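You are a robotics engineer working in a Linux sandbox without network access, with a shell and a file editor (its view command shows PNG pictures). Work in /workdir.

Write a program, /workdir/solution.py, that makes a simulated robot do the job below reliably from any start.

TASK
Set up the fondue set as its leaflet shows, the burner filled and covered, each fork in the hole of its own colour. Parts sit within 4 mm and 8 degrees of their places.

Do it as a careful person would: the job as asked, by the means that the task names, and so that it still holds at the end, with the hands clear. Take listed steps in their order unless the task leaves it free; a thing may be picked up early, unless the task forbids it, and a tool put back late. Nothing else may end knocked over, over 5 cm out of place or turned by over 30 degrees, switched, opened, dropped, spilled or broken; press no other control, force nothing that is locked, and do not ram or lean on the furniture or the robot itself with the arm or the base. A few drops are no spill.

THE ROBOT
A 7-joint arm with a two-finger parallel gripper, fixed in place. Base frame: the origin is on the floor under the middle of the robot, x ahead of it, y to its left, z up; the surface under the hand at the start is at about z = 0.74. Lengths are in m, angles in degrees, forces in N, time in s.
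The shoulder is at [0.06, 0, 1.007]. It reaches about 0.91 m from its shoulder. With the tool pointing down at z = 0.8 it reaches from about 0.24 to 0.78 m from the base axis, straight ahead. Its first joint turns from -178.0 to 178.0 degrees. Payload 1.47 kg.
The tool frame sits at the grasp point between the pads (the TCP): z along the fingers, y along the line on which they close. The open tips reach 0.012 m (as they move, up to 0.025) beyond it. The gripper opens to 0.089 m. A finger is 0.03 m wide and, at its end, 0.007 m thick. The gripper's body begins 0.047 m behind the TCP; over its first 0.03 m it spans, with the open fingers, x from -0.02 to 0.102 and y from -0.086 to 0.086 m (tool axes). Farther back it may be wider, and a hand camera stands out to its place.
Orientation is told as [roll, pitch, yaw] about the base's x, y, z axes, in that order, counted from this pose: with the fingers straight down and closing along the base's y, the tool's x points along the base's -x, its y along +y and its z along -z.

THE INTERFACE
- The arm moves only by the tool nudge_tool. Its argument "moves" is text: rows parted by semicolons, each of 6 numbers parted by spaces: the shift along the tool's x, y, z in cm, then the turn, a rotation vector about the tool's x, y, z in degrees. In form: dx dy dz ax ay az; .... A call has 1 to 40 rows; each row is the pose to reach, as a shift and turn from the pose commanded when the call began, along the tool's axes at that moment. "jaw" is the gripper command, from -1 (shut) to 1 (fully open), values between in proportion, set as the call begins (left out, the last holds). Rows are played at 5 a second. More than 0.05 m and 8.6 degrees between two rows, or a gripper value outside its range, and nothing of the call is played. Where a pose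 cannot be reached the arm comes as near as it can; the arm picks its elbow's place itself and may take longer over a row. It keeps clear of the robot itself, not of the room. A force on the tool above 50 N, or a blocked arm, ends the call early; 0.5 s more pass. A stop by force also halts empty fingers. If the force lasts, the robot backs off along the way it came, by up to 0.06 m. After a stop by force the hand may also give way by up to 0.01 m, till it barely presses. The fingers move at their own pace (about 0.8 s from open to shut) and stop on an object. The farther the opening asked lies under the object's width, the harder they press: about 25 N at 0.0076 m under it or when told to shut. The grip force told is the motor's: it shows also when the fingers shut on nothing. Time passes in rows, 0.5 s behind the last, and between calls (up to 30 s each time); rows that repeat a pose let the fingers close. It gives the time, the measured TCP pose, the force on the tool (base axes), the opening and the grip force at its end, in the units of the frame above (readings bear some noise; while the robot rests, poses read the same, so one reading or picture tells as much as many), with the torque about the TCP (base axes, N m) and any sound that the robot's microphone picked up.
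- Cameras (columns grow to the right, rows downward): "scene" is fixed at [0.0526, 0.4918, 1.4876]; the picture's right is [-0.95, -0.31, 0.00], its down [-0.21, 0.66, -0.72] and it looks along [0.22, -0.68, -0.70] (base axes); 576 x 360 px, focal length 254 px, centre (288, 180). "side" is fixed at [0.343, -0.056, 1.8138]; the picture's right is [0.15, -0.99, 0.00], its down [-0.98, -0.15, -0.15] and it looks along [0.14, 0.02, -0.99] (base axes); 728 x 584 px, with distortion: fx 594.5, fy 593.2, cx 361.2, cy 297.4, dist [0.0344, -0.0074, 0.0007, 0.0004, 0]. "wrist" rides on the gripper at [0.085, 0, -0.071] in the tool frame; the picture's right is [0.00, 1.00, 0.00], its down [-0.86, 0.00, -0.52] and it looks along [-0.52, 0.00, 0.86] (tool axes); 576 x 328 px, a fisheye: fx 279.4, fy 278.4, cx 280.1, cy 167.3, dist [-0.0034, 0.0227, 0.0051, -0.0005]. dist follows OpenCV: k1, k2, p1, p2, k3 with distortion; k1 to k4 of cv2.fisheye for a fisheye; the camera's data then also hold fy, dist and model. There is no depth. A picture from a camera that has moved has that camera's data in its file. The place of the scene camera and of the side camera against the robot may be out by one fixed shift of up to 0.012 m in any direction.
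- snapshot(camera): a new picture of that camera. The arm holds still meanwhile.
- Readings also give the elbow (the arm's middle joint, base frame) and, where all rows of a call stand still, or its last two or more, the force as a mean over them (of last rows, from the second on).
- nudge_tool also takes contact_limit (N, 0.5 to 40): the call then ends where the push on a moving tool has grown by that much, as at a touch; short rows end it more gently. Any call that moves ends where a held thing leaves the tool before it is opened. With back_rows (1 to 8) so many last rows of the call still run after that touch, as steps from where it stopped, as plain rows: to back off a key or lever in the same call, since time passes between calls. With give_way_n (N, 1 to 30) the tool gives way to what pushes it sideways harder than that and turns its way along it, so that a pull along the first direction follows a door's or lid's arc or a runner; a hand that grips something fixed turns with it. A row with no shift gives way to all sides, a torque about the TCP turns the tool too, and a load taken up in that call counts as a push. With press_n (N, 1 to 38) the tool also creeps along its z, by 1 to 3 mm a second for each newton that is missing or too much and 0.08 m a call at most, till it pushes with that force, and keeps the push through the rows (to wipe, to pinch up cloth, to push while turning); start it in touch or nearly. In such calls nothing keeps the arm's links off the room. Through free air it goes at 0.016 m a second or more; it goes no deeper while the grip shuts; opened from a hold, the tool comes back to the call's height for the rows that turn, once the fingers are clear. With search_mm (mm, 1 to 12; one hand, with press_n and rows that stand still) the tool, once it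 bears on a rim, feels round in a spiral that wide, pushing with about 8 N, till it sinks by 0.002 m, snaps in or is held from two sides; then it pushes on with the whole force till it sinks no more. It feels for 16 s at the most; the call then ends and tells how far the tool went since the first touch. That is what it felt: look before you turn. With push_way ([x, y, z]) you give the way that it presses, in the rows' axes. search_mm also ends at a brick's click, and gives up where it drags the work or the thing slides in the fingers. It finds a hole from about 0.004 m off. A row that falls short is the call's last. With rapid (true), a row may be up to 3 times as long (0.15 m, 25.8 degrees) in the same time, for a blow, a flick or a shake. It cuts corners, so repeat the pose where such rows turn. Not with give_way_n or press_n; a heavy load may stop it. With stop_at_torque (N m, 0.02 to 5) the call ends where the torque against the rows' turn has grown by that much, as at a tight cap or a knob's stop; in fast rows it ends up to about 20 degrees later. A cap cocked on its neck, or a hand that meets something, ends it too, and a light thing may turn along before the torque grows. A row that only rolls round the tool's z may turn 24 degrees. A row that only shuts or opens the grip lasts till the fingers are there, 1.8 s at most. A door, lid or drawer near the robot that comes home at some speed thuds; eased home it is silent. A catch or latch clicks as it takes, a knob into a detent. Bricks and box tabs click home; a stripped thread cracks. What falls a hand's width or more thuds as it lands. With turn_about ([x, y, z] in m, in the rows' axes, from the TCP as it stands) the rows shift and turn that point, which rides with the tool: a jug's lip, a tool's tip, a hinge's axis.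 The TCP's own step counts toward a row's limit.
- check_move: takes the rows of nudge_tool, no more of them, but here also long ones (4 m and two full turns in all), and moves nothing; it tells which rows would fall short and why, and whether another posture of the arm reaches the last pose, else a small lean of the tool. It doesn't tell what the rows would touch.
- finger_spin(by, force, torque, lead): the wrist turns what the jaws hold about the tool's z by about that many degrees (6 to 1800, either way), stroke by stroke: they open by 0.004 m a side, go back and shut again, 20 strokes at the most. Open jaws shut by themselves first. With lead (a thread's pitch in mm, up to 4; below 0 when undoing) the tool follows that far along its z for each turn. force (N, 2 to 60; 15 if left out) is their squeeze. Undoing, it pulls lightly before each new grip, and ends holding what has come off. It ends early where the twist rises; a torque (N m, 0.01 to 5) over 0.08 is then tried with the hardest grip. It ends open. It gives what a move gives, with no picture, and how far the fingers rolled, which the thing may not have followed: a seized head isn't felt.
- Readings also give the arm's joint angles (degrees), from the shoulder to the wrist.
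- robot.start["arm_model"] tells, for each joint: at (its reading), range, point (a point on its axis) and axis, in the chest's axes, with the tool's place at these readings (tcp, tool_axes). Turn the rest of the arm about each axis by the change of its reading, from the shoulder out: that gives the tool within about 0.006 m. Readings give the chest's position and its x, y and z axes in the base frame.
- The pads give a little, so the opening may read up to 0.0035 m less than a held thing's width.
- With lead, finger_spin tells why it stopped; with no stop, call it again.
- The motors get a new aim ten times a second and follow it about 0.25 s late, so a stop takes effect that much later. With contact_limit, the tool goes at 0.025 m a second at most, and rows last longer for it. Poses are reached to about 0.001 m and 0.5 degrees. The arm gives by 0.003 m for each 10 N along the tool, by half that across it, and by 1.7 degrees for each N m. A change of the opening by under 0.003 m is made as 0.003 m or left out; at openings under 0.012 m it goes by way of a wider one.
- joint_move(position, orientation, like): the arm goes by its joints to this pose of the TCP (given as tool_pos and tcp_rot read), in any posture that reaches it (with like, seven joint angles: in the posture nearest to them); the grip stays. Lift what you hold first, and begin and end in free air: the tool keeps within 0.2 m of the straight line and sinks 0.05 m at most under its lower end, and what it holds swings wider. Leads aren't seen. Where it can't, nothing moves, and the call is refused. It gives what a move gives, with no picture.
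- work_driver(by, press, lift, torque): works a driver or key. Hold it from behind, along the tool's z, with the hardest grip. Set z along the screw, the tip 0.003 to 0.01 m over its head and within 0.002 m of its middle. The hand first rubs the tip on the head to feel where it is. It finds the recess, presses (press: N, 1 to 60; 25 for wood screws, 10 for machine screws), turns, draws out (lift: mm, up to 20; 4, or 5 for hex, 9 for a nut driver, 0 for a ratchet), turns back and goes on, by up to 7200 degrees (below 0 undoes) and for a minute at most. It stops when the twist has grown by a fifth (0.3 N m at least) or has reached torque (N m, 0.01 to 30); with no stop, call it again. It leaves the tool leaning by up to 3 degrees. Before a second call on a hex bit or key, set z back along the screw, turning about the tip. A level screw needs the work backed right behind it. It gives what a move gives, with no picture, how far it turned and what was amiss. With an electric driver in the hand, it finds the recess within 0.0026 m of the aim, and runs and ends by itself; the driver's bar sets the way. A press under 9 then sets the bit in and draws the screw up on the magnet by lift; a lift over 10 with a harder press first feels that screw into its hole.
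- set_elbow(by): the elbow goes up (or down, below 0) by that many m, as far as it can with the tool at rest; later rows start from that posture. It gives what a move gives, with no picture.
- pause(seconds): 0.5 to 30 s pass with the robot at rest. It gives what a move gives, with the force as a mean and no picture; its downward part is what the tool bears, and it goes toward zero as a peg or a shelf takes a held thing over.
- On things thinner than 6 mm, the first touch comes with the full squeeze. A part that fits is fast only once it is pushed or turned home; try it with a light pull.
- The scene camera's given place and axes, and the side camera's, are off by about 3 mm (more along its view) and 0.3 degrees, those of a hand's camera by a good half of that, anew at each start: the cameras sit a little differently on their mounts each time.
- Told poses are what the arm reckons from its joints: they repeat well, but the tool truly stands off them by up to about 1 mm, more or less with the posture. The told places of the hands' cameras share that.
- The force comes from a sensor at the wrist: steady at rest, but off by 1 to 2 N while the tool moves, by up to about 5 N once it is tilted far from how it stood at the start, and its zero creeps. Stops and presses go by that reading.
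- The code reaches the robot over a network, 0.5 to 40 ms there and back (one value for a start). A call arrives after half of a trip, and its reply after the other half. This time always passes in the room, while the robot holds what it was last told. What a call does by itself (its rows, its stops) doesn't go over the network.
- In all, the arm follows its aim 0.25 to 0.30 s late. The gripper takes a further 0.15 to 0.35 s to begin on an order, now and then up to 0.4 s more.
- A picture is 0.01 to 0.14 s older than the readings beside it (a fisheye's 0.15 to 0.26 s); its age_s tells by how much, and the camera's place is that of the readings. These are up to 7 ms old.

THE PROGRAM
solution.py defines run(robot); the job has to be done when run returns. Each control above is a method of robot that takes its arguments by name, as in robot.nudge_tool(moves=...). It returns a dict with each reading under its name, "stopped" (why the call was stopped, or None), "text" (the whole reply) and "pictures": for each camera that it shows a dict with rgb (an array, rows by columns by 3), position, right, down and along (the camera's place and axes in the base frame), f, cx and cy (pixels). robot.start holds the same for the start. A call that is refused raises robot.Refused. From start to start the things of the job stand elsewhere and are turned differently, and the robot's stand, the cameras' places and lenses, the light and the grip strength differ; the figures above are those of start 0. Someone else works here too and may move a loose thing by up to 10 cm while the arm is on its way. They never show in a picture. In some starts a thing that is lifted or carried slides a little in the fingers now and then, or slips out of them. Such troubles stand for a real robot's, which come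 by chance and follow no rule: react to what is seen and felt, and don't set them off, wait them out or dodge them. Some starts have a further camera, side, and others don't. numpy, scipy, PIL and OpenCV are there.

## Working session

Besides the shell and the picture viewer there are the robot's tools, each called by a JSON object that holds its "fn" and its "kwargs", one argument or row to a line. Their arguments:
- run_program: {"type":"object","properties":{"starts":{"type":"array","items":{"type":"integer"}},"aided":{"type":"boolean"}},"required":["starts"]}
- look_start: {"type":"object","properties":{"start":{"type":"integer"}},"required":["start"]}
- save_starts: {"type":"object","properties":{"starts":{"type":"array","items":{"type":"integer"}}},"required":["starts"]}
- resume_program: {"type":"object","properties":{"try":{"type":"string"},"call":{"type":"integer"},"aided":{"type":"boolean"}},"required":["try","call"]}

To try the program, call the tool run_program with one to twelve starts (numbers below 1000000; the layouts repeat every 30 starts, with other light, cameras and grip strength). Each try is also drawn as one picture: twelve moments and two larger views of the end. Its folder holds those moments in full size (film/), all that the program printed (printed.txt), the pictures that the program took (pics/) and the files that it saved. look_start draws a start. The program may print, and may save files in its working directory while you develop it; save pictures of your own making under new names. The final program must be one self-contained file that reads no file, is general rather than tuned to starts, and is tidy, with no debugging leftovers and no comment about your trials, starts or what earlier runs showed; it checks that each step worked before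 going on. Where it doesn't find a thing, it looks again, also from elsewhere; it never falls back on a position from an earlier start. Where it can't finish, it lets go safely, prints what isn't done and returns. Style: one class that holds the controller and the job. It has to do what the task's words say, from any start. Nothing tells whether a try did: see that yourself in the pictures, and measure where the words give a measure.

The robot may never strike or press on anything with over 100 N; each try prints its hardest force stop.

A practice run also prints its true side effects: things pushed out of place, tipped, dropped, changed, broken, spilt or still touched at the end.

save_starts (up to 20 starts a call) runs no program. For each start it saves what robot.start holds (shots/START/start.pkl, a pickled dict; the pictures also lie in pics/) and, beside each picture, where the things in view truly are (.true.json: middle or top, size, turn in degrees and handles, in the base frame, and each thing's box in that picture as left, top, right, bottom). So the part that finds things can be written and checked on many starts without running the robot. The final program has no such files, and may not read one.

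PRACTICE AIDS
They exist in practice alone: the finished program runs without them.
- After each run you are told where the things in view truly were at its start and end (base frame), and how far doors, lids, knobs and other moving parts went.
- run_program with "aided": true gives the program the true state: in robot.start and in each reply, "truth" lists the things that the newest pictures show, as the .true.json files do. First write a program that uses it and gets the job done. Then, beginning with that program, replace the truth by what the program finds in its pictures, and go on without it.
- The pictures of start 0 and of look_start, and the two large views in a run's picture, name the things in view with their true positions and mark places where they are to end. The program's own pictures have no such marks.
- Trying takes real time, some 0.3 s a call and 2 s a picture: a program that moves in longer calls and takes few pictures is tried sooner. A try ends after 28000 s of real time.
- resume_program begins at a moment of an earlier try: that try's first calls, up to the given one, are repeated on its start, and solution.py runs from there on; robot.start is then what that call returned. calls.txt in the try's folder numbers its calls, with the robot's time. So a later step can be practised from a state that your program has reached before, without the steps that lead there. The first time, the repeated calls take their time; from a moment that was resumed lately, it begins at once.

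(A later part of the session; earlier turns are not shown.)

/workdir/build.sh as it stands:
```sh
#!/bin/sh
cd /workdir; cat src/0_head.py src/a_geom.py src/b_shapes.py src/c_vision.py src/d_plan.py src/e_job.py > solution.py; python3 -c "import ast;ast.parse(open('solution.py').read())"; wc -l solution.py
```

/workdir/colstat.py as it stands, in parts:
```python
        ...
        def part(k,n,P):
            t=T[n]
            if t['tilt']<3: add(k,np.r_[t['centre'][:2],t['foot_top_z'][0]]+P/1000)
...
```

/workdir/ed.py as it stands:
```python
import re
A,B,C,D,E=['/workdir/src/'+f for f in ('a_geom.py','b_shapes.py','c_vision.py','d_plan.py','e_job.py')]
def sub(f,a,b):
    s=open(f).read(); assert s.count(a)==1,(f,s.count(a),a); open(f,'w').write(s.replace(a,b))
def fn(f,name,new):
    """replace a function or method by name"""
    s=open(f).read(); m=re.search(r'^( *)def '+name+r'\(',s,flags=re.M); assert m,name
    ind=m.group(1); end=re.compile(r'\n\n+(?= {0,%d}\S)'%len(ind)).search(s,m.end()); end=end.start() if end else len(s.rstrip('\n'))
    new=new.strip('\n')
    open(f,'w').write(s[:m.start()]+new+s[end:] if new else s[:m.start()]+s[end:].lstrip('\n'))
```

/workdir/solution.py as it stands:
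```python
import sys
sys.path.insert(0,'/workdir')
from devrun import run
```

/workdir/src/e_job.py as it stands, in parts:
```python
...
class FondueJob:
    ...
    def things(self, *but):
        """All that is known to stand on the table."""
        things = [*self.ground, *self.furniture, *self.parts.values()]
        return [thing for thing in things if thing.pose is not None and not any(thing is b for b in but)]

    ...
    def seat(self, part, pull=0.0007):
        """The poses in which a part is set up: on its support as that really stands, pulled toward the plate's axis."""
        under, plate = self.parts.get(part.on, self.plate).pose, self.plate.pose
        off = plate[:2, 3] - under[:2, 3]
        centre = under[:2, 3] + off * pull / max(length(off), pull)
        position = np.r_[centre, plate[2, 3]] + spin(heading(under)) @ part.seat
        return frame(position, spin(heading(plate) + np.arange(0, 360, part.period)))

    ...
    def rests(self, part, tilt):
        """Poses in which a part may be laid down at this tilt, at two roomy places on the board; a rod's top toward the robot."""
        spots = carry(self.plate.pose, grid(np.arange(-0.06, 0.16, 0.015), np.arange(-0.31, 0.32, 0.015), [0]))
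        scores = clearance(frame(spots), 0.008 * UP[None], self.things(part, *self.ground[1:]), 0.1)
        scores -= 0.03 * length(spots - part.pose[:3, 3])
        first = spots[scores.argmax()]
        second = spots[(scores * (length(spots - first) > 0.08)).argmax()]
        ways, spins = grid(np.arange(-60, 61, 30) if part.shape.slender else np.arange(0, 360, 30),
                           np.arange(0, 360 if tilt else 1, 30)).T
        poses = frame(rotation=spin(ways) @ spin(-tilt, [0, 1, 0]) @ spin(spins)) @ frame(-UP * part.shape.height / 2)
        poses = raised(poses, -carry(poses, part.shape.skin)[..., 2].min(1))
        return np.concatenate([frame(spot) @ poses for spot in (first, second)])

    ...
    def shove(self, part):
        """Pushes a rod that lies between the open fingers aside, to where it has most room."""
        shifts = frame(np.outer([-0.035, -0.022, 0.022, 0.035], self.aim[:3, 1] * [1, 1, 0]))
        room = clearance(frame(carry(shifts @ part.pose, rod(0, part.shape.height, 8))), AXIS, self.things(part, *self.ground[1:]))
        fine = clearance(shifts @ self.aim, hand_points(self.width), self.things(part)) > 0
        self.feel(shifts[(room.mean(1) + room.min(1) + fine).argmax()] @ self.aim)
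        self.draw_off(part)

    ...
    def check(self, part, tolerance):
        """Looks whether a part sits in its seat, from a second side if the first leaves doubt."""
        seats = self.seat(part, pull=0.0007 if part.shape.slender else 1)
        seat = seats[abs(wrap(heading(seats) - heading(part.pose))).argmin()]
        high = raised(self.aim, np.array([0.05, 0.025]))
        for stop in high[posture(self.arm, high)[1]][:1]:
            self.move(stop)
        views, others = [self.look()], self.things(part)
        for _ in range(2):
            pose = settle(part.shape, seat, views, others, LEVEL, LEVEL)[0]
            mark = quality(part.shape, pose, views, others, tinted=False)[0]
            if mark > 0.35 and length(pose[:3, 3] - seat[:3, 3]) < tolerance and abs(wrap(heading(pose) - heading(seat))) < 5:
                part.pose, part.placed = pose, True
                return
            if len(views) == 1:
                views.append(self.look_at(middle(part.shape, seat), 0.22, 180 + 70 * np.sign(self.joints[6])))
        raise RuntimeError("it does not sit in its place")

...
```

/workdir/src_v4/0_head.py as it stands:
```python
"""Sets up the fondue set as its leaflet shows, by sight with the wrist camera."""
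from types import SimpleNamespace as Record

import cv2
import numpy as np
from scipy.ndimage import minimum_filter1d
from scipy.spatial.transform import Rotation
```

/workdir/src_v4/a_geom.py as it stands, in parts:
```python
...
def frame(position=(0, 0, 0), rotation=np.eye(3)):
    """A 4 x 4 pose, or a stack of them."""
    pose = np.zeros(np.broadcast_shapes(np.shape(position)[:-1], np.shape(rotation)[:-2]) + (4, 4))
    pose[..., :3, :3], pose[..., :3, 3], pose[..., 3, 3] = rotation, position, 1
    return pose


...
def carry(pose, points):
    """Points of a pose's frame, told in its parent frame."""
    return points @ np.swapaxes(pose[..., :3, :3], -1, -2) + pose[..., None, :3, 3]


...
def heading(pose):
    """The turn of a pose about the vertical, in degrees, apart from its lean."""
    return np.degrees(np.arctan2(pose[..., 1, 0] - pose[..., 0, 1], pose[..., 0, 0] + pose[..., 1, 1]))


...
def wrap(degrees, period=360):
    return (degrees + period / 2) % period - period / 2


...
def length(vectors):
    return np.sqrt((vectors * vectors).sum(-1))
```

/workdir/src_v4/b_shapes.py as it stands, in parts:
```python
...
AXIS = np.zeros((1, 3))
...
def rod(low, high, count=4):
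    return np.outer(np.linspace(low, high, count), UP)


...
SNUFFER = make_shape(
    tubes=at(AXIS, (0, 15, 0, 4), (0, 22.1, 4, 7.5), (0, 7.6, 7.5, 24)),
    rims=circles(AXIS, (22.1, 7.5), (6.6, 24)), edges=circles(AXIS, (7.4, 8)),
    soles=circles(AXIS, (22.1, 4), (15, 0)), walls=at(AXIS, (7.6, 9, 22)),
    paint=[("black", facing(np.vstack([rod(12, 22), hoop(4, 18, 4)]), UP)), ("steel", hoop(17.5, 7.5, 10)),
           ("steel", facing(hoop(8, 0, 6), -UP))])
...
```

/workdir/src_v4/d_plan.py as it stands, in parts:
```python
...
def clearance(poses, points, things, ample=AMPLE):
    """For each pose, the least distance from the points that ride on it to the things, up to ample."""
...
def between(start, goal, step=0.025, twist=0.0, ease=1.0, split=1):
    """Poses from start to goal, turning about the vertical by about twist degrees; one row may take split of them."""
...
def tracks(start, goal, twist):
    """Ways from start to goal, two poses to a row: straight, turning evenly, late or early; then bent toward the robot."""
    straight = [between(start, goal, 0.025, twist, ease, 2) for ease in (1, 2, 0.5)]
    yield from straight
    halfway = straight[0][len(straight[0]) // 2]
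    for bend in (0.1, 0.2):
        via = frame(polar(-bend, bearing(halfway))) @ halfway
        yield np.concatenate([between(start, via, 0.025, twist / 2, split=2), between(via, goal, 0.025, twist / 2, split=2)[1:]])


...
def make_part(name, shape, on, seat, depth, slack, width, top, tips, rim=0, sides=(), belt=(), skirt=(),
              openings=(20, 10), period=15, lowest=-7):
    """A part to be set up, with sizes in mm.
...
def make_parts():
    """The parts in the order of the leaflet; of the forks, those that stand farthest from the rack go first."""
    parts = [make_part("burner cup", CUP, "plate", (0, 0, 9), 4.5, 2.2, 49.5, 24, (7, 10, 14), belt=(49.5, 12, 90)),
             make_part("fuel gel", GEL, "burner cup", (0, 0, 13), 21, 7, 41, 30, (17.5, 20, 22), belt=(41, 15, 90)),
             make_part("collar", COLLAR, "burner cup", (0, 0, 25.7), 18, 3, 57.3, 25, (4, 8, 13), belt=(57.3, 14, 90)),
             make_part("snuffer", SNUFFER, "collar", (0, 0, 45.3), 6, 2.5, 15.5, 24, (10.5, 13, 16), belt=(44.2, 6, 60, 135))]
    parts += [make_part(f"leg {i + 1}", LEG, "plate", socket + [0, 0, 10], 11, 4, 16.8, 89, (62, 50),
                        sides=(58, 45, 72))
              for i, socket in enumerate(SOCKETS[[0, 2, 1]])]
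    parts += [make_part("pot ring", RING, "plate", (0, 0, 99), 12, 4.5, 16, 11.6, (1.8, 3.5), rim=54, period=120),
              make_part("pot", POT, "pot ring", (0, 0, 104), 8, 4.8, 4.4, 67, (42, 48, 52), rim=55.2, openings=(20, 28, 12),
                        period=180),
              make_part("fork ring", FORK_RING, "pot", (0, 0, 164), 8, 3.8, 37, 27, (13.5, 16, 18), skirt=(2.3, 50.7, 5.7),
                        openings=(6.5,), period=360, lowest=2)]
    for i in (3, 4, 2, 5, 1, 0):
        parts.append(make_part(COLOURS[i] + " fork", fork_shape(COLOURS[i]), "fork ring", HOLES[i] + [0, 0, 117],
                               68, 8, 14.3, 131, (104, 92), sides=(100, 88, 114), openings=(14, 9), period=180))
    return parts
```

```bash
cd /workdir; cat src/c_vision.py
```

```text
# ---------------------------------------------------------------- the hand

def finger_tip(width):
    """How far the finger tips stand beyond the TCP: the fingers swing on parallel links."""
    return np.sqrt(0.055 ** 2 - (width / 2 - 0.009) ** 2) - 0.0303


def finger_boxes(width):
    """Fingers and knuckles as boxes (low corner, high corner) in the tool frame."""
    side = np.array([[(-15, 0, -38), (15, 7, 0)], [(-9, 0, -38), (9, 14, -21)],
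                     [(-16, 3, -69), (16, 21, -38)], [(-11, 3, -85), (11, 36, -50)]]) / 1000
    side = side + [0, width / 2, finger_tip(width)]
    return np.sort(np.vstack([side, side * [1, -1, 1]]), axis=1)


# ---------------------------------------------------------------- pictures

# How far a thing may be from where it is thought to be: shifts in m, then turns in radians.
LEVEL = (0.004, 0.004, 0, 0, 0, 0.1)
FREE = (0.004, 0.004, 0.004, 0.2, 0.2, 0.1)
STEADY = (0.0006, 0.0006, 0, 0, 0, 0.006)
GRIPPED = (0.0012, 0.0005, 0.001, 0.005, 0.01, 0.01)
SLID = (0.004, 0.0005, 0.004, 0.005, 0.04, 0.006)


def camera_axes(picture):
    return turn(turn_vector(np.transpose([picture[key] for key in ("right", "down", "along")])))


def make_view(picture, tool, width, mount):
    """A wrist picture, made ready for fitting. Mount is the camera's pose from the TCP, along its told axes."""
    told = frame(tool[:3, 3], camera_axes(picture))
    view = Record(told=told, camera=told @ mount, tool=tool, width=width, dist=[float(k) for k in picture["dist"]],
                  focal=np.float32([picture["f"], picture["fy"]]), centre=np.float32([picture["cx"], picture["cy"]]))
    smooth = cv2.GaussianBlur(np.float32(picture["rgb"]), (0, 0), 0.6)
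    view.gx, view.gy = (cv2.Sobel(smooth, cv2.CV_32F, dx, 1 - dx) / 8 for dx in (1, 0))
    xx, yy, xy = ((a * b).sum(-1) for a, b in ((view.gx, view.gx), (view.gy, view.gy), (view.gx, view.gy)))
    faint = 2 * np.percentile(xx + yy, 40) + (0.3 + 0.02 * cv2.GaussianBlur(smooth.mean(-1), (0, 0), 2)) ** 2
    view.edges = np.float32(np.dstack([xx - yy, 2 * xy]) / (xx + yy + faint)[..., None])
    view.frame = np.pad(np.ones(np.subtract(xx.shape, 6), np.float32), 3)
    free = view.frame.copy()
    for box in finger_boxes(width) + [[-0.001], [0.001]]:
        pixels = project(view, carry(tool, grid(*np.linspace(*box, 4).T)))
        cv2.fillConvexPoly(free, cv2.convexHull(np.int32(pixels)), 0)
    view.soft_edges = np.dstack([cv2.GaussianBlur(view.edges, (0, 0), 1.2), free])
    view.tints = np.dstack([tint_map(smooth), free + free * np.clip((np.median(smooth, -1) - 235) / 15, 0, 1)])
    return view


def riding(view):
    """A view told in the tool's frame, for a thing that the tool holds."""
    return Record(**{**vars(view), "camera": np.linalg.inv(view.tool) @ view.camera, "tool": np.eye(4)})


def tint_map(rgb):
    """Each pixel's tint (see TINTS), balanced on the wood of the board."""
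    log = np.log(rgb + 6)
    tints = np.dstack([log[..., 0] - log[..., 1], log[..., 2] - log[..., 1], log.max(-1)])
    wood = (abs(tints[..., 0] - 0.27) < 0.16) & (abs(tints[..., 1] + 0.45) < 0.2) & (tints[..., 2] > 4.5)
    level = np.median(tints[wood], 0) if wood.mean() > 0.03 else [0.24, -0.38, 5.15]
    return np.float32(tints - level + [0.21, -0.34, 0])


def project(view, points):
    """Fisheye pixels of base-frame points."""
    q = inside(view.camera.astype(points.dtype), points)
    r = np.sqrt(q[..., 0] ** 2 + q[..., 1] ** 2) + 1e-9
    a = np.minimum(np.arctan2(r, q[..., 2]), 1.6)
    s, (k1, k2, k3, k4) = a * a, view.dist
    scale = a * (1 + s * (k1 + s * (k2 + s * (k3 + s * k4)))) / r
    return q[..., :2] * scale[..., None] * view.focal + view.centre


def sample(image, pixels, method=cv2.INTER_LINEAR):
    """Values of an image at any array of pixels; zero outside it."""
    flat = pixels.reshape(-1, 2).astype(np.float32)
    padded = np.pad(flat, ((0, 512 - len(flat) % 512), (0, 0))).reshape(-1, 512, 2)
    values = cv2.remap(image, padded, None, method)
    return values.reshape(-1, *image.shape[2:])[:len(flat)].reshape(pixels.shape[:-1] + image.shape[2:])


def behind_boxes(boxes, points, eye):
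    """Which points are hidden from the eye by one of these boxes."""
    way = (eye - points + 1e-9)[:, None]
    a, b = (boxes[:, 0] - points[:, None]) / way, (boxes[:, 1] - points[:, None]) / way
    return (np.maximum(np.minimum(a, b).max(-1), 0) < np.minimum(np.maximum(a, b).min(-1), 1)).any(1)


def behind_shape(shape, pose, points, eye):
    """Which points are hidden from the eye by a thing."""
    points, eye = inside(pose, points), inside(pose, eye)
    x, y, inner, outer, low, high = (shape.tubes + [0, 0, 2e-4, -2e-4, 2e-4, -2e-4]).T
    way = eye - points + 1e-9
    a, b = (low - points[:, 2:]) / way[:, 2:], (high - points[:, 2:]) / way[:, 2:]
    first, last = np.maximum(np.minimum(a, b), 0), np.minimum(np.maximum(a, b), 1)
    px, py, wx, wy = points[:, :1] - x, points[:, 1:2] - y, way[:, :1], way[:, 1:2]
    nearest = np.minimum(np.maximum(-(px * wx + py * wy) / (wx * wx + wy * wy), first), last)
    r0, r1, least = (np.hypot(px + t * wx, py + t * wy) for t in (first, last, nearest))
    hidden = (first < last) & (least < outer) & (np.maximum(r0, r1) > inner)
    return hidden.any(1) | behind_boxes(shape.boxes + [[3e-4], [-3e-4]], points, eye)


def in_sight(view, points, others):
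    """Which points lie in the picture, hidden by neither the fingers nor other things."""
    eye = view.camera[:3, 3]
    seen = sample(view.frame, project(view, points)) > 0.99
    fingers = finger_boxes(view.width) + [[-0.0008], [0.0008]]
    seen &= ~behind_boxes(fingers, inside(view.tool, points), inside(view.tool, eye))
    for other in others:
        if other.shape.height > 0:
            seen &= ~behind_shape(other.shape, other.pose, points, eye)
    return seen


def outline(view, shape, pose, others):
    """A thing's visible edge points (place and direction, in its own frame), and their share of its outline."""
    eye = inside(pose, view.camera[:3, 3])
    edges = [shape.edges, shape.soles[shape.soles[:, 2] > eye[2]]]
    for x, y, radius, low, high in shape.walls:
        far, z = np.hypot(eye[0] - x, eye[1] - y), np.arange(low + 0.001, high - 0.0005, 0.002)
        if far > 0.15 * abs(eye[2] - high) + radius:
            for side in (-1, 1):
                angle = np.degrees(np.arctan2(eye[1] - y, eye[0] - x) + side * np.arccos(radius / far))
                edges.append(np.hstack([polar(radius, angle, z) + [x, y, 0], np.tile(UP, (len(z), 1))]))
    edges = np.vstack(edges)
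    edges = edges[~behind_shape(shape, np.eye(4), edges[:, :3], eye)]
    seen = in_sight(view, carry(pose, edges[:, :3]), others)
    return edges[seen], seen.sum() / max(len(seen), 1)


def edge_pixels(view, poses, edges):
    """Pixels of edge points and the edges' unit normals in the picture."""
    pixels = project(view, carry(poses, edges[:, :3]))
    along = project(view, carry(poses, edges[:, :3] + edges[:, 3:] * 1e-4)) - pixels
    return pixels, along[..., ::-1] * np.float32([1, -1]) / (length(along)[..., None] + 1e-9)


def edge_support(values, normals):
    """Up to 1 where the picture has an edge that runs as predicted, down to -1 where one crosses."""
    x, y = normals[..., 0], normals[..., 1]
    return values[..., 0] * (x * x - y * y) + 2 * values[..., 1] * x * y


def edge_offsets(view, pixels, normals, reach):
    """How far along each normal the nearest clear edge lies (pixels), and how clear it is."""
    steps = np.arange(-reach, reach + 0.1, 0.5)
    spots = pixels[:, None] + normals[:, None] * steps[:, None]
    slope = length(sample(view.gx, spots, cv2.INTER_CUBIC) * normals[:, None, :1]
                   + sample(view.gy, spots, cv2.INTER_CUBIC) * normals[:, None, 1:])
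    before, middle, after = slope[:, :-2], slope[:, 1:-1], slope[:, 2:]
    peaks = np.sqrt(middle) * ((middle >= before) & (middle > after)) * np.exp(-(steps[1:-1] / reach) ** 2)
    best = np.arange(len(pixels)), peaks.argmax(1)
    bend = np.minimum(before[best] - 2 * middle[best] + after[best], -1e-6)
    offsets = steps[1:-1][best[1]] + 0.25 * np.clip((before[best] - after[best]) / bend, -1, 1)
    clear = edge_support(sample(view.edges, pixels + normals * offsets[:, None]), normals)
    return offsets, np.clip(clear, 0, 1) * (peaks[best] > 0)


def edge_match(view, shape, poses, edges):
    """How well the picture's edges agree (up to 1) with a sparse outline at each of many poses."""
    pixels, normals = edge_pixels(view, np.float32(toward(shape, poses, view)), np.float32(edges))
    values = sample(view.soft_edges, pixels)
    return (edge_support(values, normals) * values[..., 2]).sum(1) / (values[..., 2].sum(1) + 3)


def paint_match(view, shape, poses, seen=None):
    """How well the colours agree (0 to 1) on and beside a thing, and the share of its spots in sight."""
    values = sample(view.tints, project(view, carry(poses, shape.spots)))
    excess = np.maximum(shape.tints[..., 0] - values[..., :3], values[..., :3] - shape.tints[..., 1])
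    match = np.exp(-np.maximum(excess, 0) ** 2 @ np.float32([0.05, 0.06, 0.2]) ** -2)
    match = np.maximum(match, (values[..., 3] - 1) * shape.shiny)
    eyes = ((view.camera[:3, 3] - poses[..., None, :3, 3]) @ poses[..., :3, :3])[..., 0, :]
    cosines = (eyes @ shape.normals.T - (shape.spots * shape.normals).sum(1)) / length(eyes)[..., None]
    shown = np.clip(4 * cosines + 1 - 2.1 * length(shape.normals), 0, 1)
    seen = shown * (np.minimum(values[..., 3], 1) if seen is None else seen)
    on, beside = ((((match * seen) @ spots) + 0.25) / (seen @ spots + 0.5) for spots in (shape.own, 1 - shape.own))
    return on, 1 - 0.3 * beside, seen @ shape.own / (shown @ shape.own + 1e-6)


def nearness(view, points):
    """How much a view counts for things at these places."""
    return np.minimum(0.3 / length(points - view.camera[:3, 3]), 1.5) ** 3


def rate(shape, poses, views, others, outlines=None):
    """A quick score for each of many poses: from the paint alone, or also from each view's outline."""
    poses = np.float32(poses)
    tops, total, weight = middle(shape, poses, 1.7), np.zeros(len(poses)), np.zeros(len(poses))
    for i, view in enumerate(views):
        live = np.flatnonzero((weight < 1) | (total > (0.08 if outlines else 0.2) * weight))
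        if shape.radius < 0.1 and len(poses) > 2000:
            live = live[sample(view.frame, project(view, tops[live])) > 0.5]
            for rack in (other for other in others if other.shape is RACK):
                live = live[~behind_shape(RACK, rack.pose, tops[live], view.camera[:3, 3])]
        for some in np.array_split(live, len(live) // 4000 + 1):
            score, contrast, share = paint_match(view, shape, poses[some])
            if outlines:
                score = score * contrast * (0.15 + edge_match(view, shape, poses[some], outlines[i]))
            share = share ** 2 * nearness(view, tops[some])
            total[some] += score * share
            weight[some] += share
    return total / (weight + 0.15)


def quality(shape, pose, views, others, tinted=True):
    """How well the views' edges, and colours if tinted, bear out a pose (0 to 1); and how many good views there are.

    Edges of all directions count alike, so that a disc seen edge on is not borne out by any straight line.
    """
    total = weight = 0
    for view in views:
        edges, share = outline(view, shape, pose, others)
        if share > 0.15:
            pixels, normals = edge_pixels(view, pose, edges)
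            offsets, clear = edge_offsets(view, pixels, normals, 2.5)
            rarity = None if shape.slender else 1.1 - (normals @ (normals.T @ normals) * normals).sum(1) / len(normals)
            paint = paint_match(view, shape, pose, in_sight(view, carry(pose, shape.spots), others))[0] if tinted else 1
            share *= nearness(view, middle(shape, pose))
            total += share * paint * np.average(clear * np.exp(-(offsets / 1.5) ** 2), weights=rarity)
            weight += share
    return total / (weight + 0.1), weight


def gaps_to(others, shape, pose):
    """How far each point of a thing's skin is from the others."""
    points = carry(pose, shape.skin)
    gaps = [np.maximum(distance(other, points), 0 if shape.slender and other.shape.holed else -1) for other in others]
    return np.min(gaps or [np.zeros(len(points))], 0)


def footing(shape, pose, others):
    """How believably a thing rests on the others (up to 1): it doesn't sink into them, float or topple."""
    gaps = gaps_to(others, shape, pose)
    props = (shape.skin[gaps < max(gaps.min(), 0) + 0.004] - shape.balance) @ pose[:2, :3].T
    steady = (props @ polar(1, np.arange(0, 360, 30))[:, :2].T).max(0).min() > -0.004
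    misfit = max(gaps.min() - 0.005, -0.002 - gaps.min(), 0) / 0.004
    return (0.3 + 0.7 * np.exp(-misfit ** 2)) * (1 if steady else 0.8)


def credit(shape, pose, views, others):
    """How believable a pose is (0 to 1). Loose neighbours may have been pushed, so good views outweigh its footing."""
    mark, weight = quality(shape, pose, views, others)
    sunk = -gaps_to([other for other in others if other.shape.fixed], shape, pose).min()
    return mark * footing(shape, pose, others) ** (2 / max(weight, 2)) * np.exp(-(max(sunk - 0.002, 0) / 0.0025) ** 2)


def adjust(shape, views, others, model, spread, reaches=(5, 4, 3, 2.5, 2, 2)):
    """The values, expected within their spread, for which model(values, view) puts a thing's outline on the edges."""
    x = np.zeros(len(spread))
    probes = np.vstack([x, 1e-3 * np.eye(len(x))])
    for reach in reaches:
        stiffness, pull = np.eye(len(x)), -x
        for view in views:
            poses = model((x + probes) * spread, view)
            edges, share = outline(view, shape, poses[0], others)
            if share > 0.1:
                pixels, normals = edge_pixels(view, poses[0], edges)
                offsets, clear = edge_offsets(view, pixels, normals, reach)
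                slopes = ((project(view, carry(poses[1:], edges[:, :3])) - pixels) * normals).sum(-1) * 1e3
                weighted = slopes * clear ** 2 / (1 + (offsets / (0.3 * reach)) ** 2) * 100 / (len(edges) + 100)
                stiffness, pull = stiffness + weighted @ slopes.T, pull + weighted @ offsets
        x = x + np.linalg.solve(stiffness, pull)
    return x * spread


def moved(shape, pose, steps):
    """A thing's pose after steps (shift, turn about its middle); round things keep their spin."""
    swing, axis = steps[..., 3:], pose[..., :3, 2]
    if not shape.period:
        swing = swing - axis * (swing * axis).sum(-1, keepdims=True)
    return stepped(pose, np.concatenate([steps[..., :3], swing], -1), middle(shape, pose))


def fit(shape, pose, views, others, spread):
    """A thing's pose refined on the views' edges, free to step by about the spread."""
    return moved(shape, pose, adjust(shape, views, others, lambda steps, _: moved(shape, pose, steps), np.array(spread)))


def freedom(pose):
    """The spread for a thing at rest: one that stands or lies level will not lean."""
    return LEVEL if abs(wrap(lean(pose), 90)) < 2 else FREE


def sparse_outlines(shape, pose, views, others):
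    """Up to 60 of a thing's visible edge points for each view."""
    outlines = [outline(view, shape, toward(shape, pose, view), others)[0] for view in views]
    return [edges[::len(edges) // 60 + 1] for edges in outlines]


def best_step(score, spread, stride, seed=0):
    """The best scoring step within three times the spread, by a narrowing random search."""
    random, steps, bounds = np.random.default_rng(seed), np.zeros((1, 6)), 3 * np.array(spread)
    for size in (1.5, 1.1, 0.8, 0.55, 0.35, 0.2):
        tries = steps[np.arange(1000) % len(steps)] + random.normal(size=(1000, 6)) * size * stride
        steps = np.vstack([steps, np.clip(tries, -bounds, bounds)])
        steps = steps[np.argsort(-score(steps))[:25]]
    return steps[0]


def wander(shape, pose, views, others, spread):
    """The best rated pose around a first guess."""
    outlines = sparse_outlines(shape, pose, views, others)
    step = best_step(lambda steps: rate(shape, moved(shape, pose, steps), views, others, outlines),
                     spread, np.minimum(spread, np.repeat([1, 0.007 / shape.radius], 3)))
    return moved(shape, pose, step)


def fit_at_rest(shape, pose, views, others, spread):
    """A fit that doesn't float: the thing is let down along the line of sight until it touches the others."""
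    pose = fit(shape, pose, views, others, spread)
    gap, sight = gaps_to(others, shape, pose).min(), middle(shape, pose) - views[0].camera[:3, 3]
    if spread[2] and 0.001 < gap < 0.015:
        pose = fit(shape, frame(sight * gap / abs(sight[2])) @ pose, views, others, LEVEL)
    return pose


def settle(shape, pose, views, others, likely, possible):
    """The best fit near a guess, and its credit: within the likely spread, unless the wider one fits clearly better."""
    near = fit_at_rest(shape, pose, views, others, likely)
    far = fit_at_rest(shape, wander(shape, pose, views, others, possible), views, others, possible)
    near_mark, far_mark = (credit(shape, p, views, others) for p in (near, far))
    apart = length(carry(near, shape.skin) - carry(far, shape.skin)).max()
    return (far, far_mark) if far_mark > near_mark * (1.08 if apart > 0.002 else 1.3) else (near, near_mark)


def in_grip(shape, pose, views):
    """A held thing's pose in the tool's frame, from the pose it had: it may have slid between the pads or drooped."""
    pads, droop = np.array([0, 0, 0.01]), np.array([0, 0, 0, 0.5 * abs(middle(shape, pose)[1]), 0, 0])
    outlines, spread = sparse_outlines(shape, pose, views, []), SLID + droop

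    def chance(steps):
        return 1 - 0.006 * length(steps / spread) ** 2

    def score(steps):
        poses = stepped(pose, steps, pads)
        return chance(steps) * sum(edge_match(view, shape, poses, edges) for view, edges in zip(views, outlines))

    steps = np.array([np.zeros(6)] + [best_step(score, spread, 0.8 * spread, seed) for seed in range(4)])
    fits = [fit(shape, start, views, [], GRIPPED + droop) for start in stepped(pose, steps, pads)]
    marks = chance(steps) * [quality(shape, found, views, [], tinted=False)[0] for found in fits]
    marks[0] *= 1.06
    return fits[marks.argmax()]


def best_views(shape, pose, views, others):
    """The views in the order of how well they show a thing; of equals, the newest first."""
    return sorted(views[::-1], key=lambda view: -outline(view, shape, pose, others)[1] * nearness(view, pose[:3, 3]))


def search(shape, poses, views, others, count):
    """The likeliest poses of a thing among many guesses, as (pose, credit), best first."""
    scores = rate(shape, poses, views, others)
    poses = poses[scores >= 0.6 * scores.max(initial=0)]
    scores, found, kinds = np.zeros(len(poses)), [], np.digitize(lean(poses), [55, 125])
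    tops = shape.flanks if shape.slender else shape.rims
    for kind, edges in enumerate([tops, shape.flanks, shape.soles[:len(shape.soles) // 2:2]]):
        scores[kinds == kind] = rate(shape, poses[kinds == kind], views, others, [edges] * len(views))
    while len(found) < count and scores.max(initial=0) > 0.08:
        guess = frame(poses[scores.argmax(), :3, 3], turn(turn_vector(poses[scores.argmax(), :3, :3])))
        near = length(middle(shape, poses) - middle(shape, guess)) < min(shape.radius, 0.025)
        scores[kinds == kinds[scores.argmax()]] *= 0.88
        scores[near & (poses[:, :3, 2] @ guess[:3, 2] > 0.75)] = 0
        best = best_views(shape, guess, views, others)[:5]
        found.append(settle(shape, wander(shape, guess, best, others, LEVEL), best, others, freedom(guess), FREE))
    return sorted(found, key=lambda item: -item[1])
```

```bash
cd /workdir; export OMP_NUM_THREADS=1; python - <<'E'
from ed import *
sub(D,"""        yield np.concatenate([between(start, via, 0.025, twist / 2, split=2), between(via, goal, 0.025, twist / 2, split=2)[1:]])""",
"""        first, second = (between(*ends, 0.025, twist / 2, split=2) for ends in ((start, via), (via, goal)))
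        yield np.concatenate([first, second[1:]])""")
sub(D,"""             make_part("snuffer", SNUFFER, "collar", (0, 0, 45.3), 6, 2.5, 15.5, 24, (10.5, 13, 16), belt=(44.2, 6, 60, 135))]""",
"""             make_part("snuffer", SNUFFER, "collar", (0, 0, 45.3), 6, 2.5, 15.5, 24, (10.5, 13, 16),
                       belt=(44.2, 6, 60, 135))]""")
sub(E,'''"""Poses in which a part may be laid down at this tilt, at two roomy places on the board; a rod's top toward the robot."""''',
'''"""Poses in which a part may be laid down at this tilt, at two roomy places; a rod's top toward the robot."""''')
sub(E,"""        room = clearance(frame(carry(shifts @ part.pose, rod(0, part.shape.height, 8))), AXIS, self.things(part, *self.ground[1:]))
""","""        spine = frame(carry(shifts @ part.pose, rod(0, part.shape.height, 8)))
        room = clearance(spine, AXIS, self.things(part, *self.ground[1:]))
""")
sub(E,"""            if mark > 0.35 and length(pose[:3, 3] - seat[:3, 3]) < tolerance and abs(wrap(heading(pose) - heading(seat))) < 5:
""","""            shifted, turned = length(pose[:3, 3] - seat[:3, 3]), abs(wrap(heading(pose) - heading(seat)))
            if mark > 0.35 and shifted < tolerance and turned < 5:
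""")
E
awk 'length>125{print FILENAME": "FNR": "length}' src/*.py; python t_plan.py 3 | cut -c1-200; echo '{}' > cfg.json; ./build.sh; cp solution.py good_v5.py; cp -r src src_v5; grep -n "open(\|pickle\|print(" solution.py
```

```text
3 21s burn 20/69/6 h88 | fuel 0/61/30 h63 | coll 0/77/7 h92 | snuf 0/35/23 h82 | leg  0/36/13 h57 | leg  0/36/13 h70 | leg  0/36/30 h50 | pot  0/36/30 h132 | pot 29/24/30 h138 | fork 0/43/26 h201 | bl
1533 solution.py
1479:                print(f"{part.name}: while putting it back, {trouble}")
1512:                print(f"{part.name}: {trouble}")
1527:            print("The fondue set is set up.")
1529:            print(f"Stopped: {trouble}. Not done: {', '.join(p.name for p in self.parts.values() if not p.placed)}.")
```

```bash
cd /workdir; wc -l solution.py; cmp solution.py good_v5.py && echo same; ls runs | tail -3
```

```text
1533 solution.py
same
041_start109
042_start104
042_start108
```

{"fn": "run_program", "kwargs": {
  "starts": [110,111,112,113,114,115]
}}

```text
start 110: the program ran to its end; ended at 884 s after 490 calls; force stops 0; side effects: none; picture: runs/043_start110/film.png
truly, at the start (base frame, m): burner cup middle [0.751, -0.302, 0.764], turned -38.0 degrees; fuel gel insert middle [0.595, -0.308, 0.767], turned 168.0 degrees; brass burner collar middle [0.575, -0.179, 0.764], turned -94.0 degrees; snuffer middle [0.673, -0.302, 0.764], turned -161.0 degrees; iron leg middle [0.48, 0.275, 0.805], turned -90.0 degrees; iron leg middle [0.48, 0.225, 0.805], turned -90.0 degrees; iron leg middle [0.48, 0.175, 0.805], turned -90.0 degrees; iron pot ring middle [0.59, 0.21, 0.758], turned -90.0 degrees; fondue pot middle [0.662, 0.385, 0.783], turned 3.0 degrees; fork ring middle [0.704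, 0.12, 0.765], turned -90.0 degrees; red fondue fork middle [0.73, -0.17, 0.821], turned -90.0 degrees; yellow fondue fork middle [0.68, -0.215, 0.821], turned -90.0 degrees; green fondue fork middle [0.68, -0.125, 0.821], turned -90.0 degrees; blue fondue fork middle [0.73, -0.215, 0.821], turned -90.0 degrees; white fondue fork middle [0.68, -0.17, 0.821], turned -90.0 degrees; purple fondue fork middle [0.73, -0.125, 0.821], turned -90.0 degrees
truly, at the end (base frame, m): burner cup middle [0.55, 0.01, 0.773], turned -3.0 degrees; fuel gel insert middle [0.55, 0.01, 0.78], turned -162.0 degrees; brass burner collar middle [0.55, 0.01, 0.79], turned -79.0 degrees; snuffer middle [0.551, 0.009, 0.809], turned -131.0 degrees; iron leg middle [0.515, 0.071, 0.812], turned -120.0 degrees; iron leg middle [0.515, -0.051, 0.812], turned -135.0 degrees; iron leg middle [0.62, 0.01, 0.812], turned -105.0 degrees; iron pot ring middle [0.561, 0.01, 0.857], turned -90.0 degrees; fondue pot middle [0.552, 0.009, 0.889], turned -89.0 degrees; fork ring middle [0.551, 0.01, 0.929], turned -90.0 degrees; red fondue fork middle [0.551, -0.029, 0.934], turned -89.0 degrees; yellow fondue fork middle [0.585, -0.01, 0.934], turned -90.0 degrees; green fondue fork middle [0.585, 0.029, 0.934], turned -89.0 degrees; blue fondue fork middle [0.551, 0.049, 0.934], turned -90.0 degrees; white fondue fork middle [0.516, 0.029, 0.934], turned -90.0 degrees; purple fondue fork middle [0.517, -0.01, 0.934], turned -90.0 degrees
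burner cup: it slipped out of the fingers
fork ring: it slipped out of the fingers
The fondue set is set up.

start 111: the program ran to its end; ended at 910 s after 506 calls; force stops 0; side effects: none; picture: runs/043_start111/film.png
truly, at the start (base frame, m): burner cup middle [0.622, -0.241, 0.764], turned 73.0 degrees; fuel gel insert middle [0.757, -0.248, 0.767], turned -111.0 degrees; brass burner collar middle [0.724, 0.042, 0.764], turned -39.0 degrees; snuffer middle [0.432, -0.109, 0.758], turned -161.0 degrees; iron leg middle [0.48, 0.325, 0.805], turned -90.0 degrees; iron leg middle [0.48, 0.275, 0.805], turned -90.0 degrees; iron leg middle [0.48, 0.225, 0.805], turned -90.0 degrees; iron pot ring middle [0.59, 0.26, 0.758], turned -90.0 degrees; fondue pot middle [0.73, 0.416, 0.785], turned 5.0 degrees; fork ring middle [0.704, 0.17, 0.765], turned -90.0 degrees; red fondue fork middle [0.73, -0.12, 0.821], turned -90.0 degrees; yellow fondue fork middle [0.68, -0.165, 0.821], turned -90.0 degrees; green fondue fork middle [0.68, -0.075, 0.821], turned -90.0 degrees; blue fondue fork middle [0.73, -0.165, 0.821], turned -90.0 degrees; white fondue fork middle [0.68, -0.12, 0.821], turned -90.0 degrees; purple fondue fork middle [0.73, -0.075, 0.821], turned -90.0 degrees
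truly, at the end (base frame, m): burner cup middle [0.551, 0.06, 0.773], turned 53.0 degrees; fuel gel insert middle [0.551, 0.06, 0.78], turned -82.0 degrees; brass burner collar middle [0.55, 0.06, 0.79], turned -39.0 degrees; snuffer middle [0.549, 0.06, 0.809], turned -30.0 degrees; iron leg middle [0.515, 0.121, 0.812], turned -120.0 degrees; iron leg middle [0.515, -0.001, 0.812], turned -135.0 degrees; iron leg middle [0.62, 0.06, 0.812], turned -120.0 degrees; iron pot ring middle [0.56, 0.06, 0.857], turned -90.0 degrees; fondue pot middle [0.552, 0.059, 0.889], turned -90.0 degrees; fork ring middle [0.551, 0.06, 0.929], turned -90.0 degrees; red fondue fork middle [0.551, 0.02, 0.934], turned -90.0 degrees; yellow fondue fork middle [0.585, 0.04, 0.934], turned -90.0 degrees; green fondue fork middle [0.584, 0.08, 0.934], turned -90.0 degrees; blue fondue fork middle [0.55, 0.099, 0.934], turned -90.0 degrees; white fondue fork middle [0.516, 0.079, 0.934], turned -89.0 degrees; purple fondue fork middle [0.517, 0.039, 0.934], turned -90.0 degrees
fork ring: it slipped out of the fingers
fork ring: it slipped out of the fingers
The fondue set is set up.

start 112: the program ran to its end; ended at 817 s after 467 calls; force stops 0; side effects: none; picture: runs/043_start112/film.png
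truly, at the start (base frame, m): burner cup middle [0.669, -0.276, 0.764], turned 44.0 degrees; fuel gel insert middle [0.594, -0.224, 0.767], turned -96.0 degrees; brass burner collar middle [0.7, -0.064, 0.764], turned -108.0 degrees; snuffer middle [0.577, -0.315, 0.764], turned -17.0 degrees; iron leg middle [0.48, 0.275, 0.805], turned -90.0 degrees; iron leg middle [0.48, 0.225, 0.805], turned -90.0 degrees; iron leg middle [0.48, 0.175, 0.805], turned -90.0 degrees; iron pot ring middle [0.59, 0.21, 0.758], turned -90.0 degrees; fondue pot middle [0.782, 0.339, 0.782], turned -111.0 degrees; fork ring middle [0.704, 0.12, 0.765], turned -90.0 degrees; red fondue fork middle [0.73, -0.17, 0.821], turned -90.0 degrees; yellow fondue fork middle [0.68, -0.215, 0.821], turned -90.0 degrees; green fondue fork middle [0.68, -0.125, 0.821], turned -90.0 degrees; blue fondue fork middle [0.73, -0.215, 0.821], turned -90.0 degrees; white fondue fork middle [0.68, -0.17, 0.821], turned -90.0 degrees; purple fondue fork middle [0.73, -0.125, 0.821], turned -90.0 degrees
truly, at the end (base frame, m): burner cup middle [0.55, 0.01, 0.773], turned 74.0 degrees; fuel gel insert middle [0.55, 0.01, 0.78], turned -66.0 degrees; brass burner collar middle [0.55, 0.01, 0.79], turned -172.0 degrees; snuffer middle [0.55, 0.011, 0.809], turned 13.0 degrees; iron leg middle [0.515, 0.071, 0.812], turned -120.0 degrees; iron leg middle [0.515, -0.05, 0.812], turned -136.0 degrees; iron leg middle [0.621, 0.01, 0.812], turned -120.0 degrees; iron pot ring middle [0.561, 0.011, 0.857], turned -90.0 degrees; fondue pot middle [0.551, 0.011, 0.889], turned -88.0 degrees; fork ring middle [0.55, 0.01, 0.929], turned -90.0 degrees; red fondue fork middle [0.55, -0.029, 0.934], turned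 -90.0 degrees; yellow fondue fork middle [0.584, -0.01, 0.934], turned -90.0 degrees; green fondue fork middle [0.584, 0.029, 0.934], turned -90.0 degrees; blue fondue fork middle [0.551, 0.049, 0.934], turned -90.0 degrees; white fondue fork middle [0.516, 0.03, 0.934], turned -90.0 degrees; purple fondue fork middle [0.516, -0.009, 0.934], turned -90.0 degrees
pot: it does not sit in its place
The fondue set is set up.

start 113: the program ran to its end; ended at 756 s after 449 calls; force stops 0; side effects: none; picture: runs/043_start113/film.png
truly, at the start (base frame, m): burner cup middle [0.603, -0.213, 0.764], turned 170.0 degrees; fuel gel insert middle [0.505, -0.114, 0.767], turned 127.0 degrees; brass burner collar middle [0.692, -0.012, 0.764], turned -5.0 degrees; snuffer middle [0.764, -0.224, 0.764], turned 122.0 degrees; iron leg middle [0.48, 0.325, 0.805], turned -90.0 degrees; iron leg middle [0.48, 0.275, 0.805], turned -90.0 degrees; iron leg middle [0.48, 0.225, 0.805], turned -90.0 degrees; iron pot ring middle [0.592, 0.355, 0.758], turned -93.0 degrees; fondue pot middle [0.778, 0.372, 0.783], turned 10.0 degrees; fork ring middle [0.704, 0.17, 0.765], turned -90.0 degrees; red fondue fork middle [0.73, -0.12, 0.821], turned -90.0 degrees; yellow fondue fork middle [0.68, -0.165, 0.821], turned -90.0 degrees; green fondue fork middle [0.68, -0.075, 0.821], turned -90.0 degrees; blue fondue fork middle [0.73, -0.165, 0.821], turned -90.0 degrees; white fondue fork middle [0.68, -0.12, 0.821], turned -90.0 degrees; purple fondue fork middle [0.73, -0.075, 0.821], turned -90.0 degrees
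truly, at the end (base frame, m): burner cup middle [0.55, 0.06, 0.773], turned -176.0 degrees; fuel gel insert middle [0.549, 0.061, 0.78], turned 144.0 degrees; brass burner collar middle [0.55, 0.06, 0.79], turned -35.0 degrees; snuffer middle [0.549, 0.061, 0.809], turned 121.0 degrees; iron leg middle [0.515, 0.121, 0.812], turned -150.0 degrees; iron leg middle [0.515, 0.0, 0.812], turned -120.0 degrees; iron leg middle [0.619, 0.06, 0.812], turned -135.0 degrees; iron pot ring middle [0.56, 0.06, 0.857], turned -90.0 degrees; fondue pot middle [0.549, 0.06, 0.889], turned -94.0 degrees; fork ring middle [0.55, 0.06, 0.929], turned -91.0 degrees; red fondue fork middle [0.55, 0.021, 0.934], turned -90.0 degrees; yellow fondue fork middle [0.584, 0.039, 0.934], turned -90.0 degrees; green fondue fork middle [0.584, 0.079, 0.934], turned -91.0 degrees; blue fondue fork middle [0.55, 0.099, 0.934], turned -91.0 degrees; white fondue fork middle [0.517, 0.08, 0.934], turned -91.0 degrees; purple fondue fork middle [0.516, 0.041, 0.934], turned -90.0 degrees
The fondue set is set up.

start 114: the program ran to its end; ended at 732 s after 437 calls; force stops 0; side effects: none; picture: runs/043_start114/film.png
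truly, at the start (base frame, m): burner cup middle [0.626, -0.076, 0.764], turned -139.0 degrees; fuel gel insert middle [0.595, 0.036, 0.767], turned -2.0 degrees; brass burner collar middle [0.489, -0.092, 0.764], turned 108.0 degrees; snuffer middle [0.743, -0.064, 0.764], turned 103.0 degrees; iron leg middle [0.48, 0.475, 0.805], turned -90.0 degrees; iron leg middle [0.48, 0.425, 0.805], turned -90.0 degrees; iron leg middle [0.48, 0.375, 0.805], turned -90.0 degrees; iron pot ring middle [0.59, 0.41, 0.758], turned -90.0 degrees; fondue pot middle [0.702, 0.488, 0.785], turned -90.0 degrees; fork ring middle [0.704, 0.32, 0.765], turned -90.0 degrees; red fondue fork middle [0.73, 0.03, 0.821], turned -90.0 degrees; yellow fondue fork middle [0.68, -0.015, 0.821], turned -90.0 degrees; green fondue fork middle [0.68, 0.075, 0.821], turned -90.0 degrees; blue fondue fork middle [0.73, -0.015, 0.821], turned -90.0 degrees; white fondue fork middle [0.68, 0.03, 0.821], turned -90.0 degrees; purple fondue fork middle [0.73, 0.075, 0.821], turned -90.0 degrees
truly, at the end (base frame, m): burner cup middle [0.55, 0.21, 0.773], turned -110.0 degrees; fuel gel insert middle [0.549, 0.21, 0.78], turned 57.0 degrees; brass burner collar middle [0.55, 0.209, 0.79], turned 123.0 degrees; snuffer middle [0.55, 0.208, 0.809], turned 134.0 degrees; iron leg middle [0.514, 0.271, 0.812], turned -135.0 degrees; iron leg middle [0.514, 0.15, 0.812], turned -135.0 degrees; iron leg middle [0.619, 0.21, 0.812], turned -135.0 degrees; iron pot ring middle [0.56, 0.21, 0.857], turned -90.0 degrees; fondue pot middle [0.55, 0.21, 0.889], turned -91.0 degrees; fork ring middle [0.551, 0.21, 0.929], turned -90.0 degrees; red fondue fork middle [0.55, 0.17, 0.934], turned -89.0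 degrees; yellow fondue fork middle [0.585, 0.19, 0.934], turned -90.0 degrees; green fondue fork middle [0.584, 0.229, 0.934], turned -90.0 degrees; blue fondue fork middle [0.55, 0.249, 0.934], turned -90.0 degrees; white fondue fork middle [0.517, 0.229, 0.934], turned -90.0 degrees; purple fondue fork middle [0.517, 0.19, 0.934], turned -90.0 degrees
The fondue set is set up.

start 115: the program ran to its end; ended at 792 s after 462 calls; force stops 0; side effects: none; picture: runs/043_start115/film.png
truly, at the start (base frame, m): burner cup middle [0.436, -0.395, 0.761], turned -135.0 degrees; fuel gel insert middle [0.609, -0.27, 0.767], turned 13.0 degrees; brass burner collar middle [0.751, -0.413, 0.764], turned 92.0 degrees; snuffer middle [0.62, -0.373, 0.764], turned 70.0 degrees; iron leg middle [0.48, 0.175, 0.805], turned -90.0 degrees; iron leg middle [0.48, 0.125, 0.805], turned -90.0 degrees; iron leg middle [0.48, 0.075, 0.805], turned -90.0 degrees; iron pot ring middle [0.59, 0.11, 0.758], turned -90.0 degrees; fondue pot middle [0.613, 0.287, 0.783], turned 173.0 degrees; fork ring middle [0.704, 0.02, 0.765], turned -90.0 degrees; red fondue fork middle [0.73, -0.27, 0.821], turned -90.0 degrees; yellow fondue fork middle [0.68, -0.315, 0.821], turned -90.0 degrees; green fondue fork middle [0.68, -0.225, 0.821], turned -90.0 degrees; blue fondue fork middle [0.73, -0.315, 0.821], turned -90.0 degrees; white fondue fork middle [0.68, -0.27, 0.821], turned -90.0 degrees; purple fondue fork middle [0.73, -0.225, 0.821], turned -90.0 degrees
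truly, at the end (base frame, m): burner cup middle [0.551, -0.09, 0.773], turned -52.0 degrees; fuel gel insert middle [0.551, -0.089, 0.78], turned 64.0 degrees; brass burner collar middle [0.55, -0.09, 0.79], turned 107.0 degrees; snuffer middle [0.551, -0.089, 0.809], turned 85.0 degrees; iron leg middle [0.516, -0.029, 0.812], turned -120.0 degrees; iron leg middle [0.515, -0.151, 0.812], turned -135.0 degrees; iron leg middle [0.621, -0.09, 0.812], turned -121.0 degrees; iron pot ring middle [0.56, -0.09, 0.857], turned -90.0 degrees; fondue pot middle [0.55, -0.088, 0.889], turned 90.0 degrees; fork ring middle [0.551, -0.09, 0.929], turned -89.0 degrees; red fondue fork middle [0.55, -0.13, 0.934], turned -90.0 degrees; yellow fondue fork middle [0.585, -0.11, 0.934], turned -90.0 degrees; green fondue fork middle [0.583, -0.07, 0.934], turned -90.0 degrees; blue fondue fork middle [0.55, -0.051, 0.934], turned -89.0 degrees; white fondue fork middle [0.516, -0.071, 0.934], turned -89.0 degrees; purple fondue fork middle [0.517, -0.111, 0.934], turned -90.0 degrees
fuel gel: it slipped out of the fingers
The fondue set is set up.
```

View /workdir/runs/043_start111/film.png

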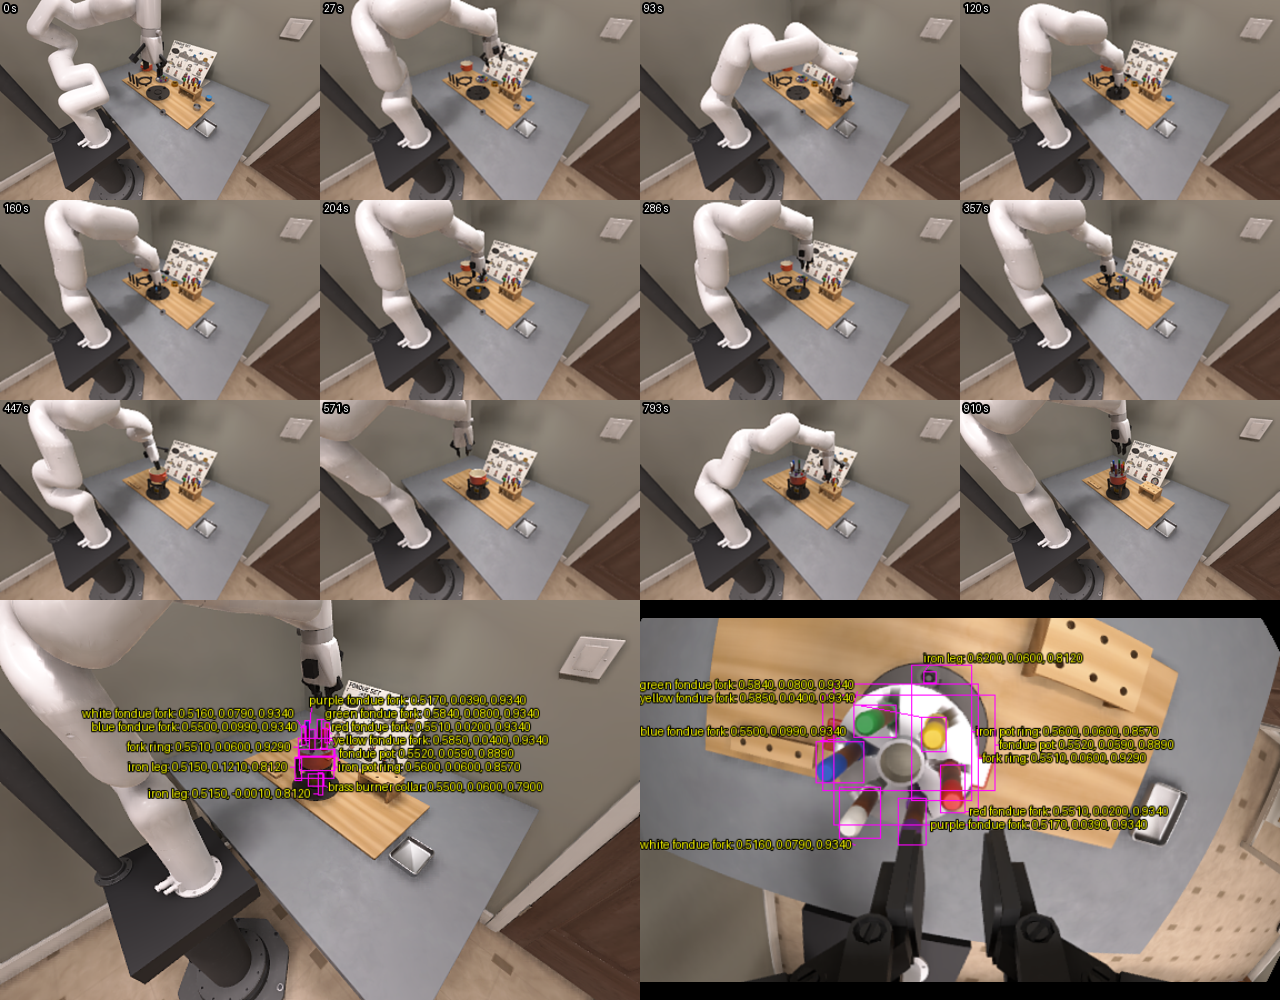

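```bash
cd /workdir; cmp solution.py good_v5.py && echo same; for s in 110 111 112; do echo $s; cat runs/043_start$s/printed.txt; done
```

```text
same
110
burner cup: it slipped out of the fingers
fork ring: it slipped out of the fingers
The fondue set is set up.
111
fork ring: it slipped out of the fingers
fork ring: it slipped out of the fingers
The fondue set is set up.
112
pot: it does not sit in its place
The fondue set is set up.
```

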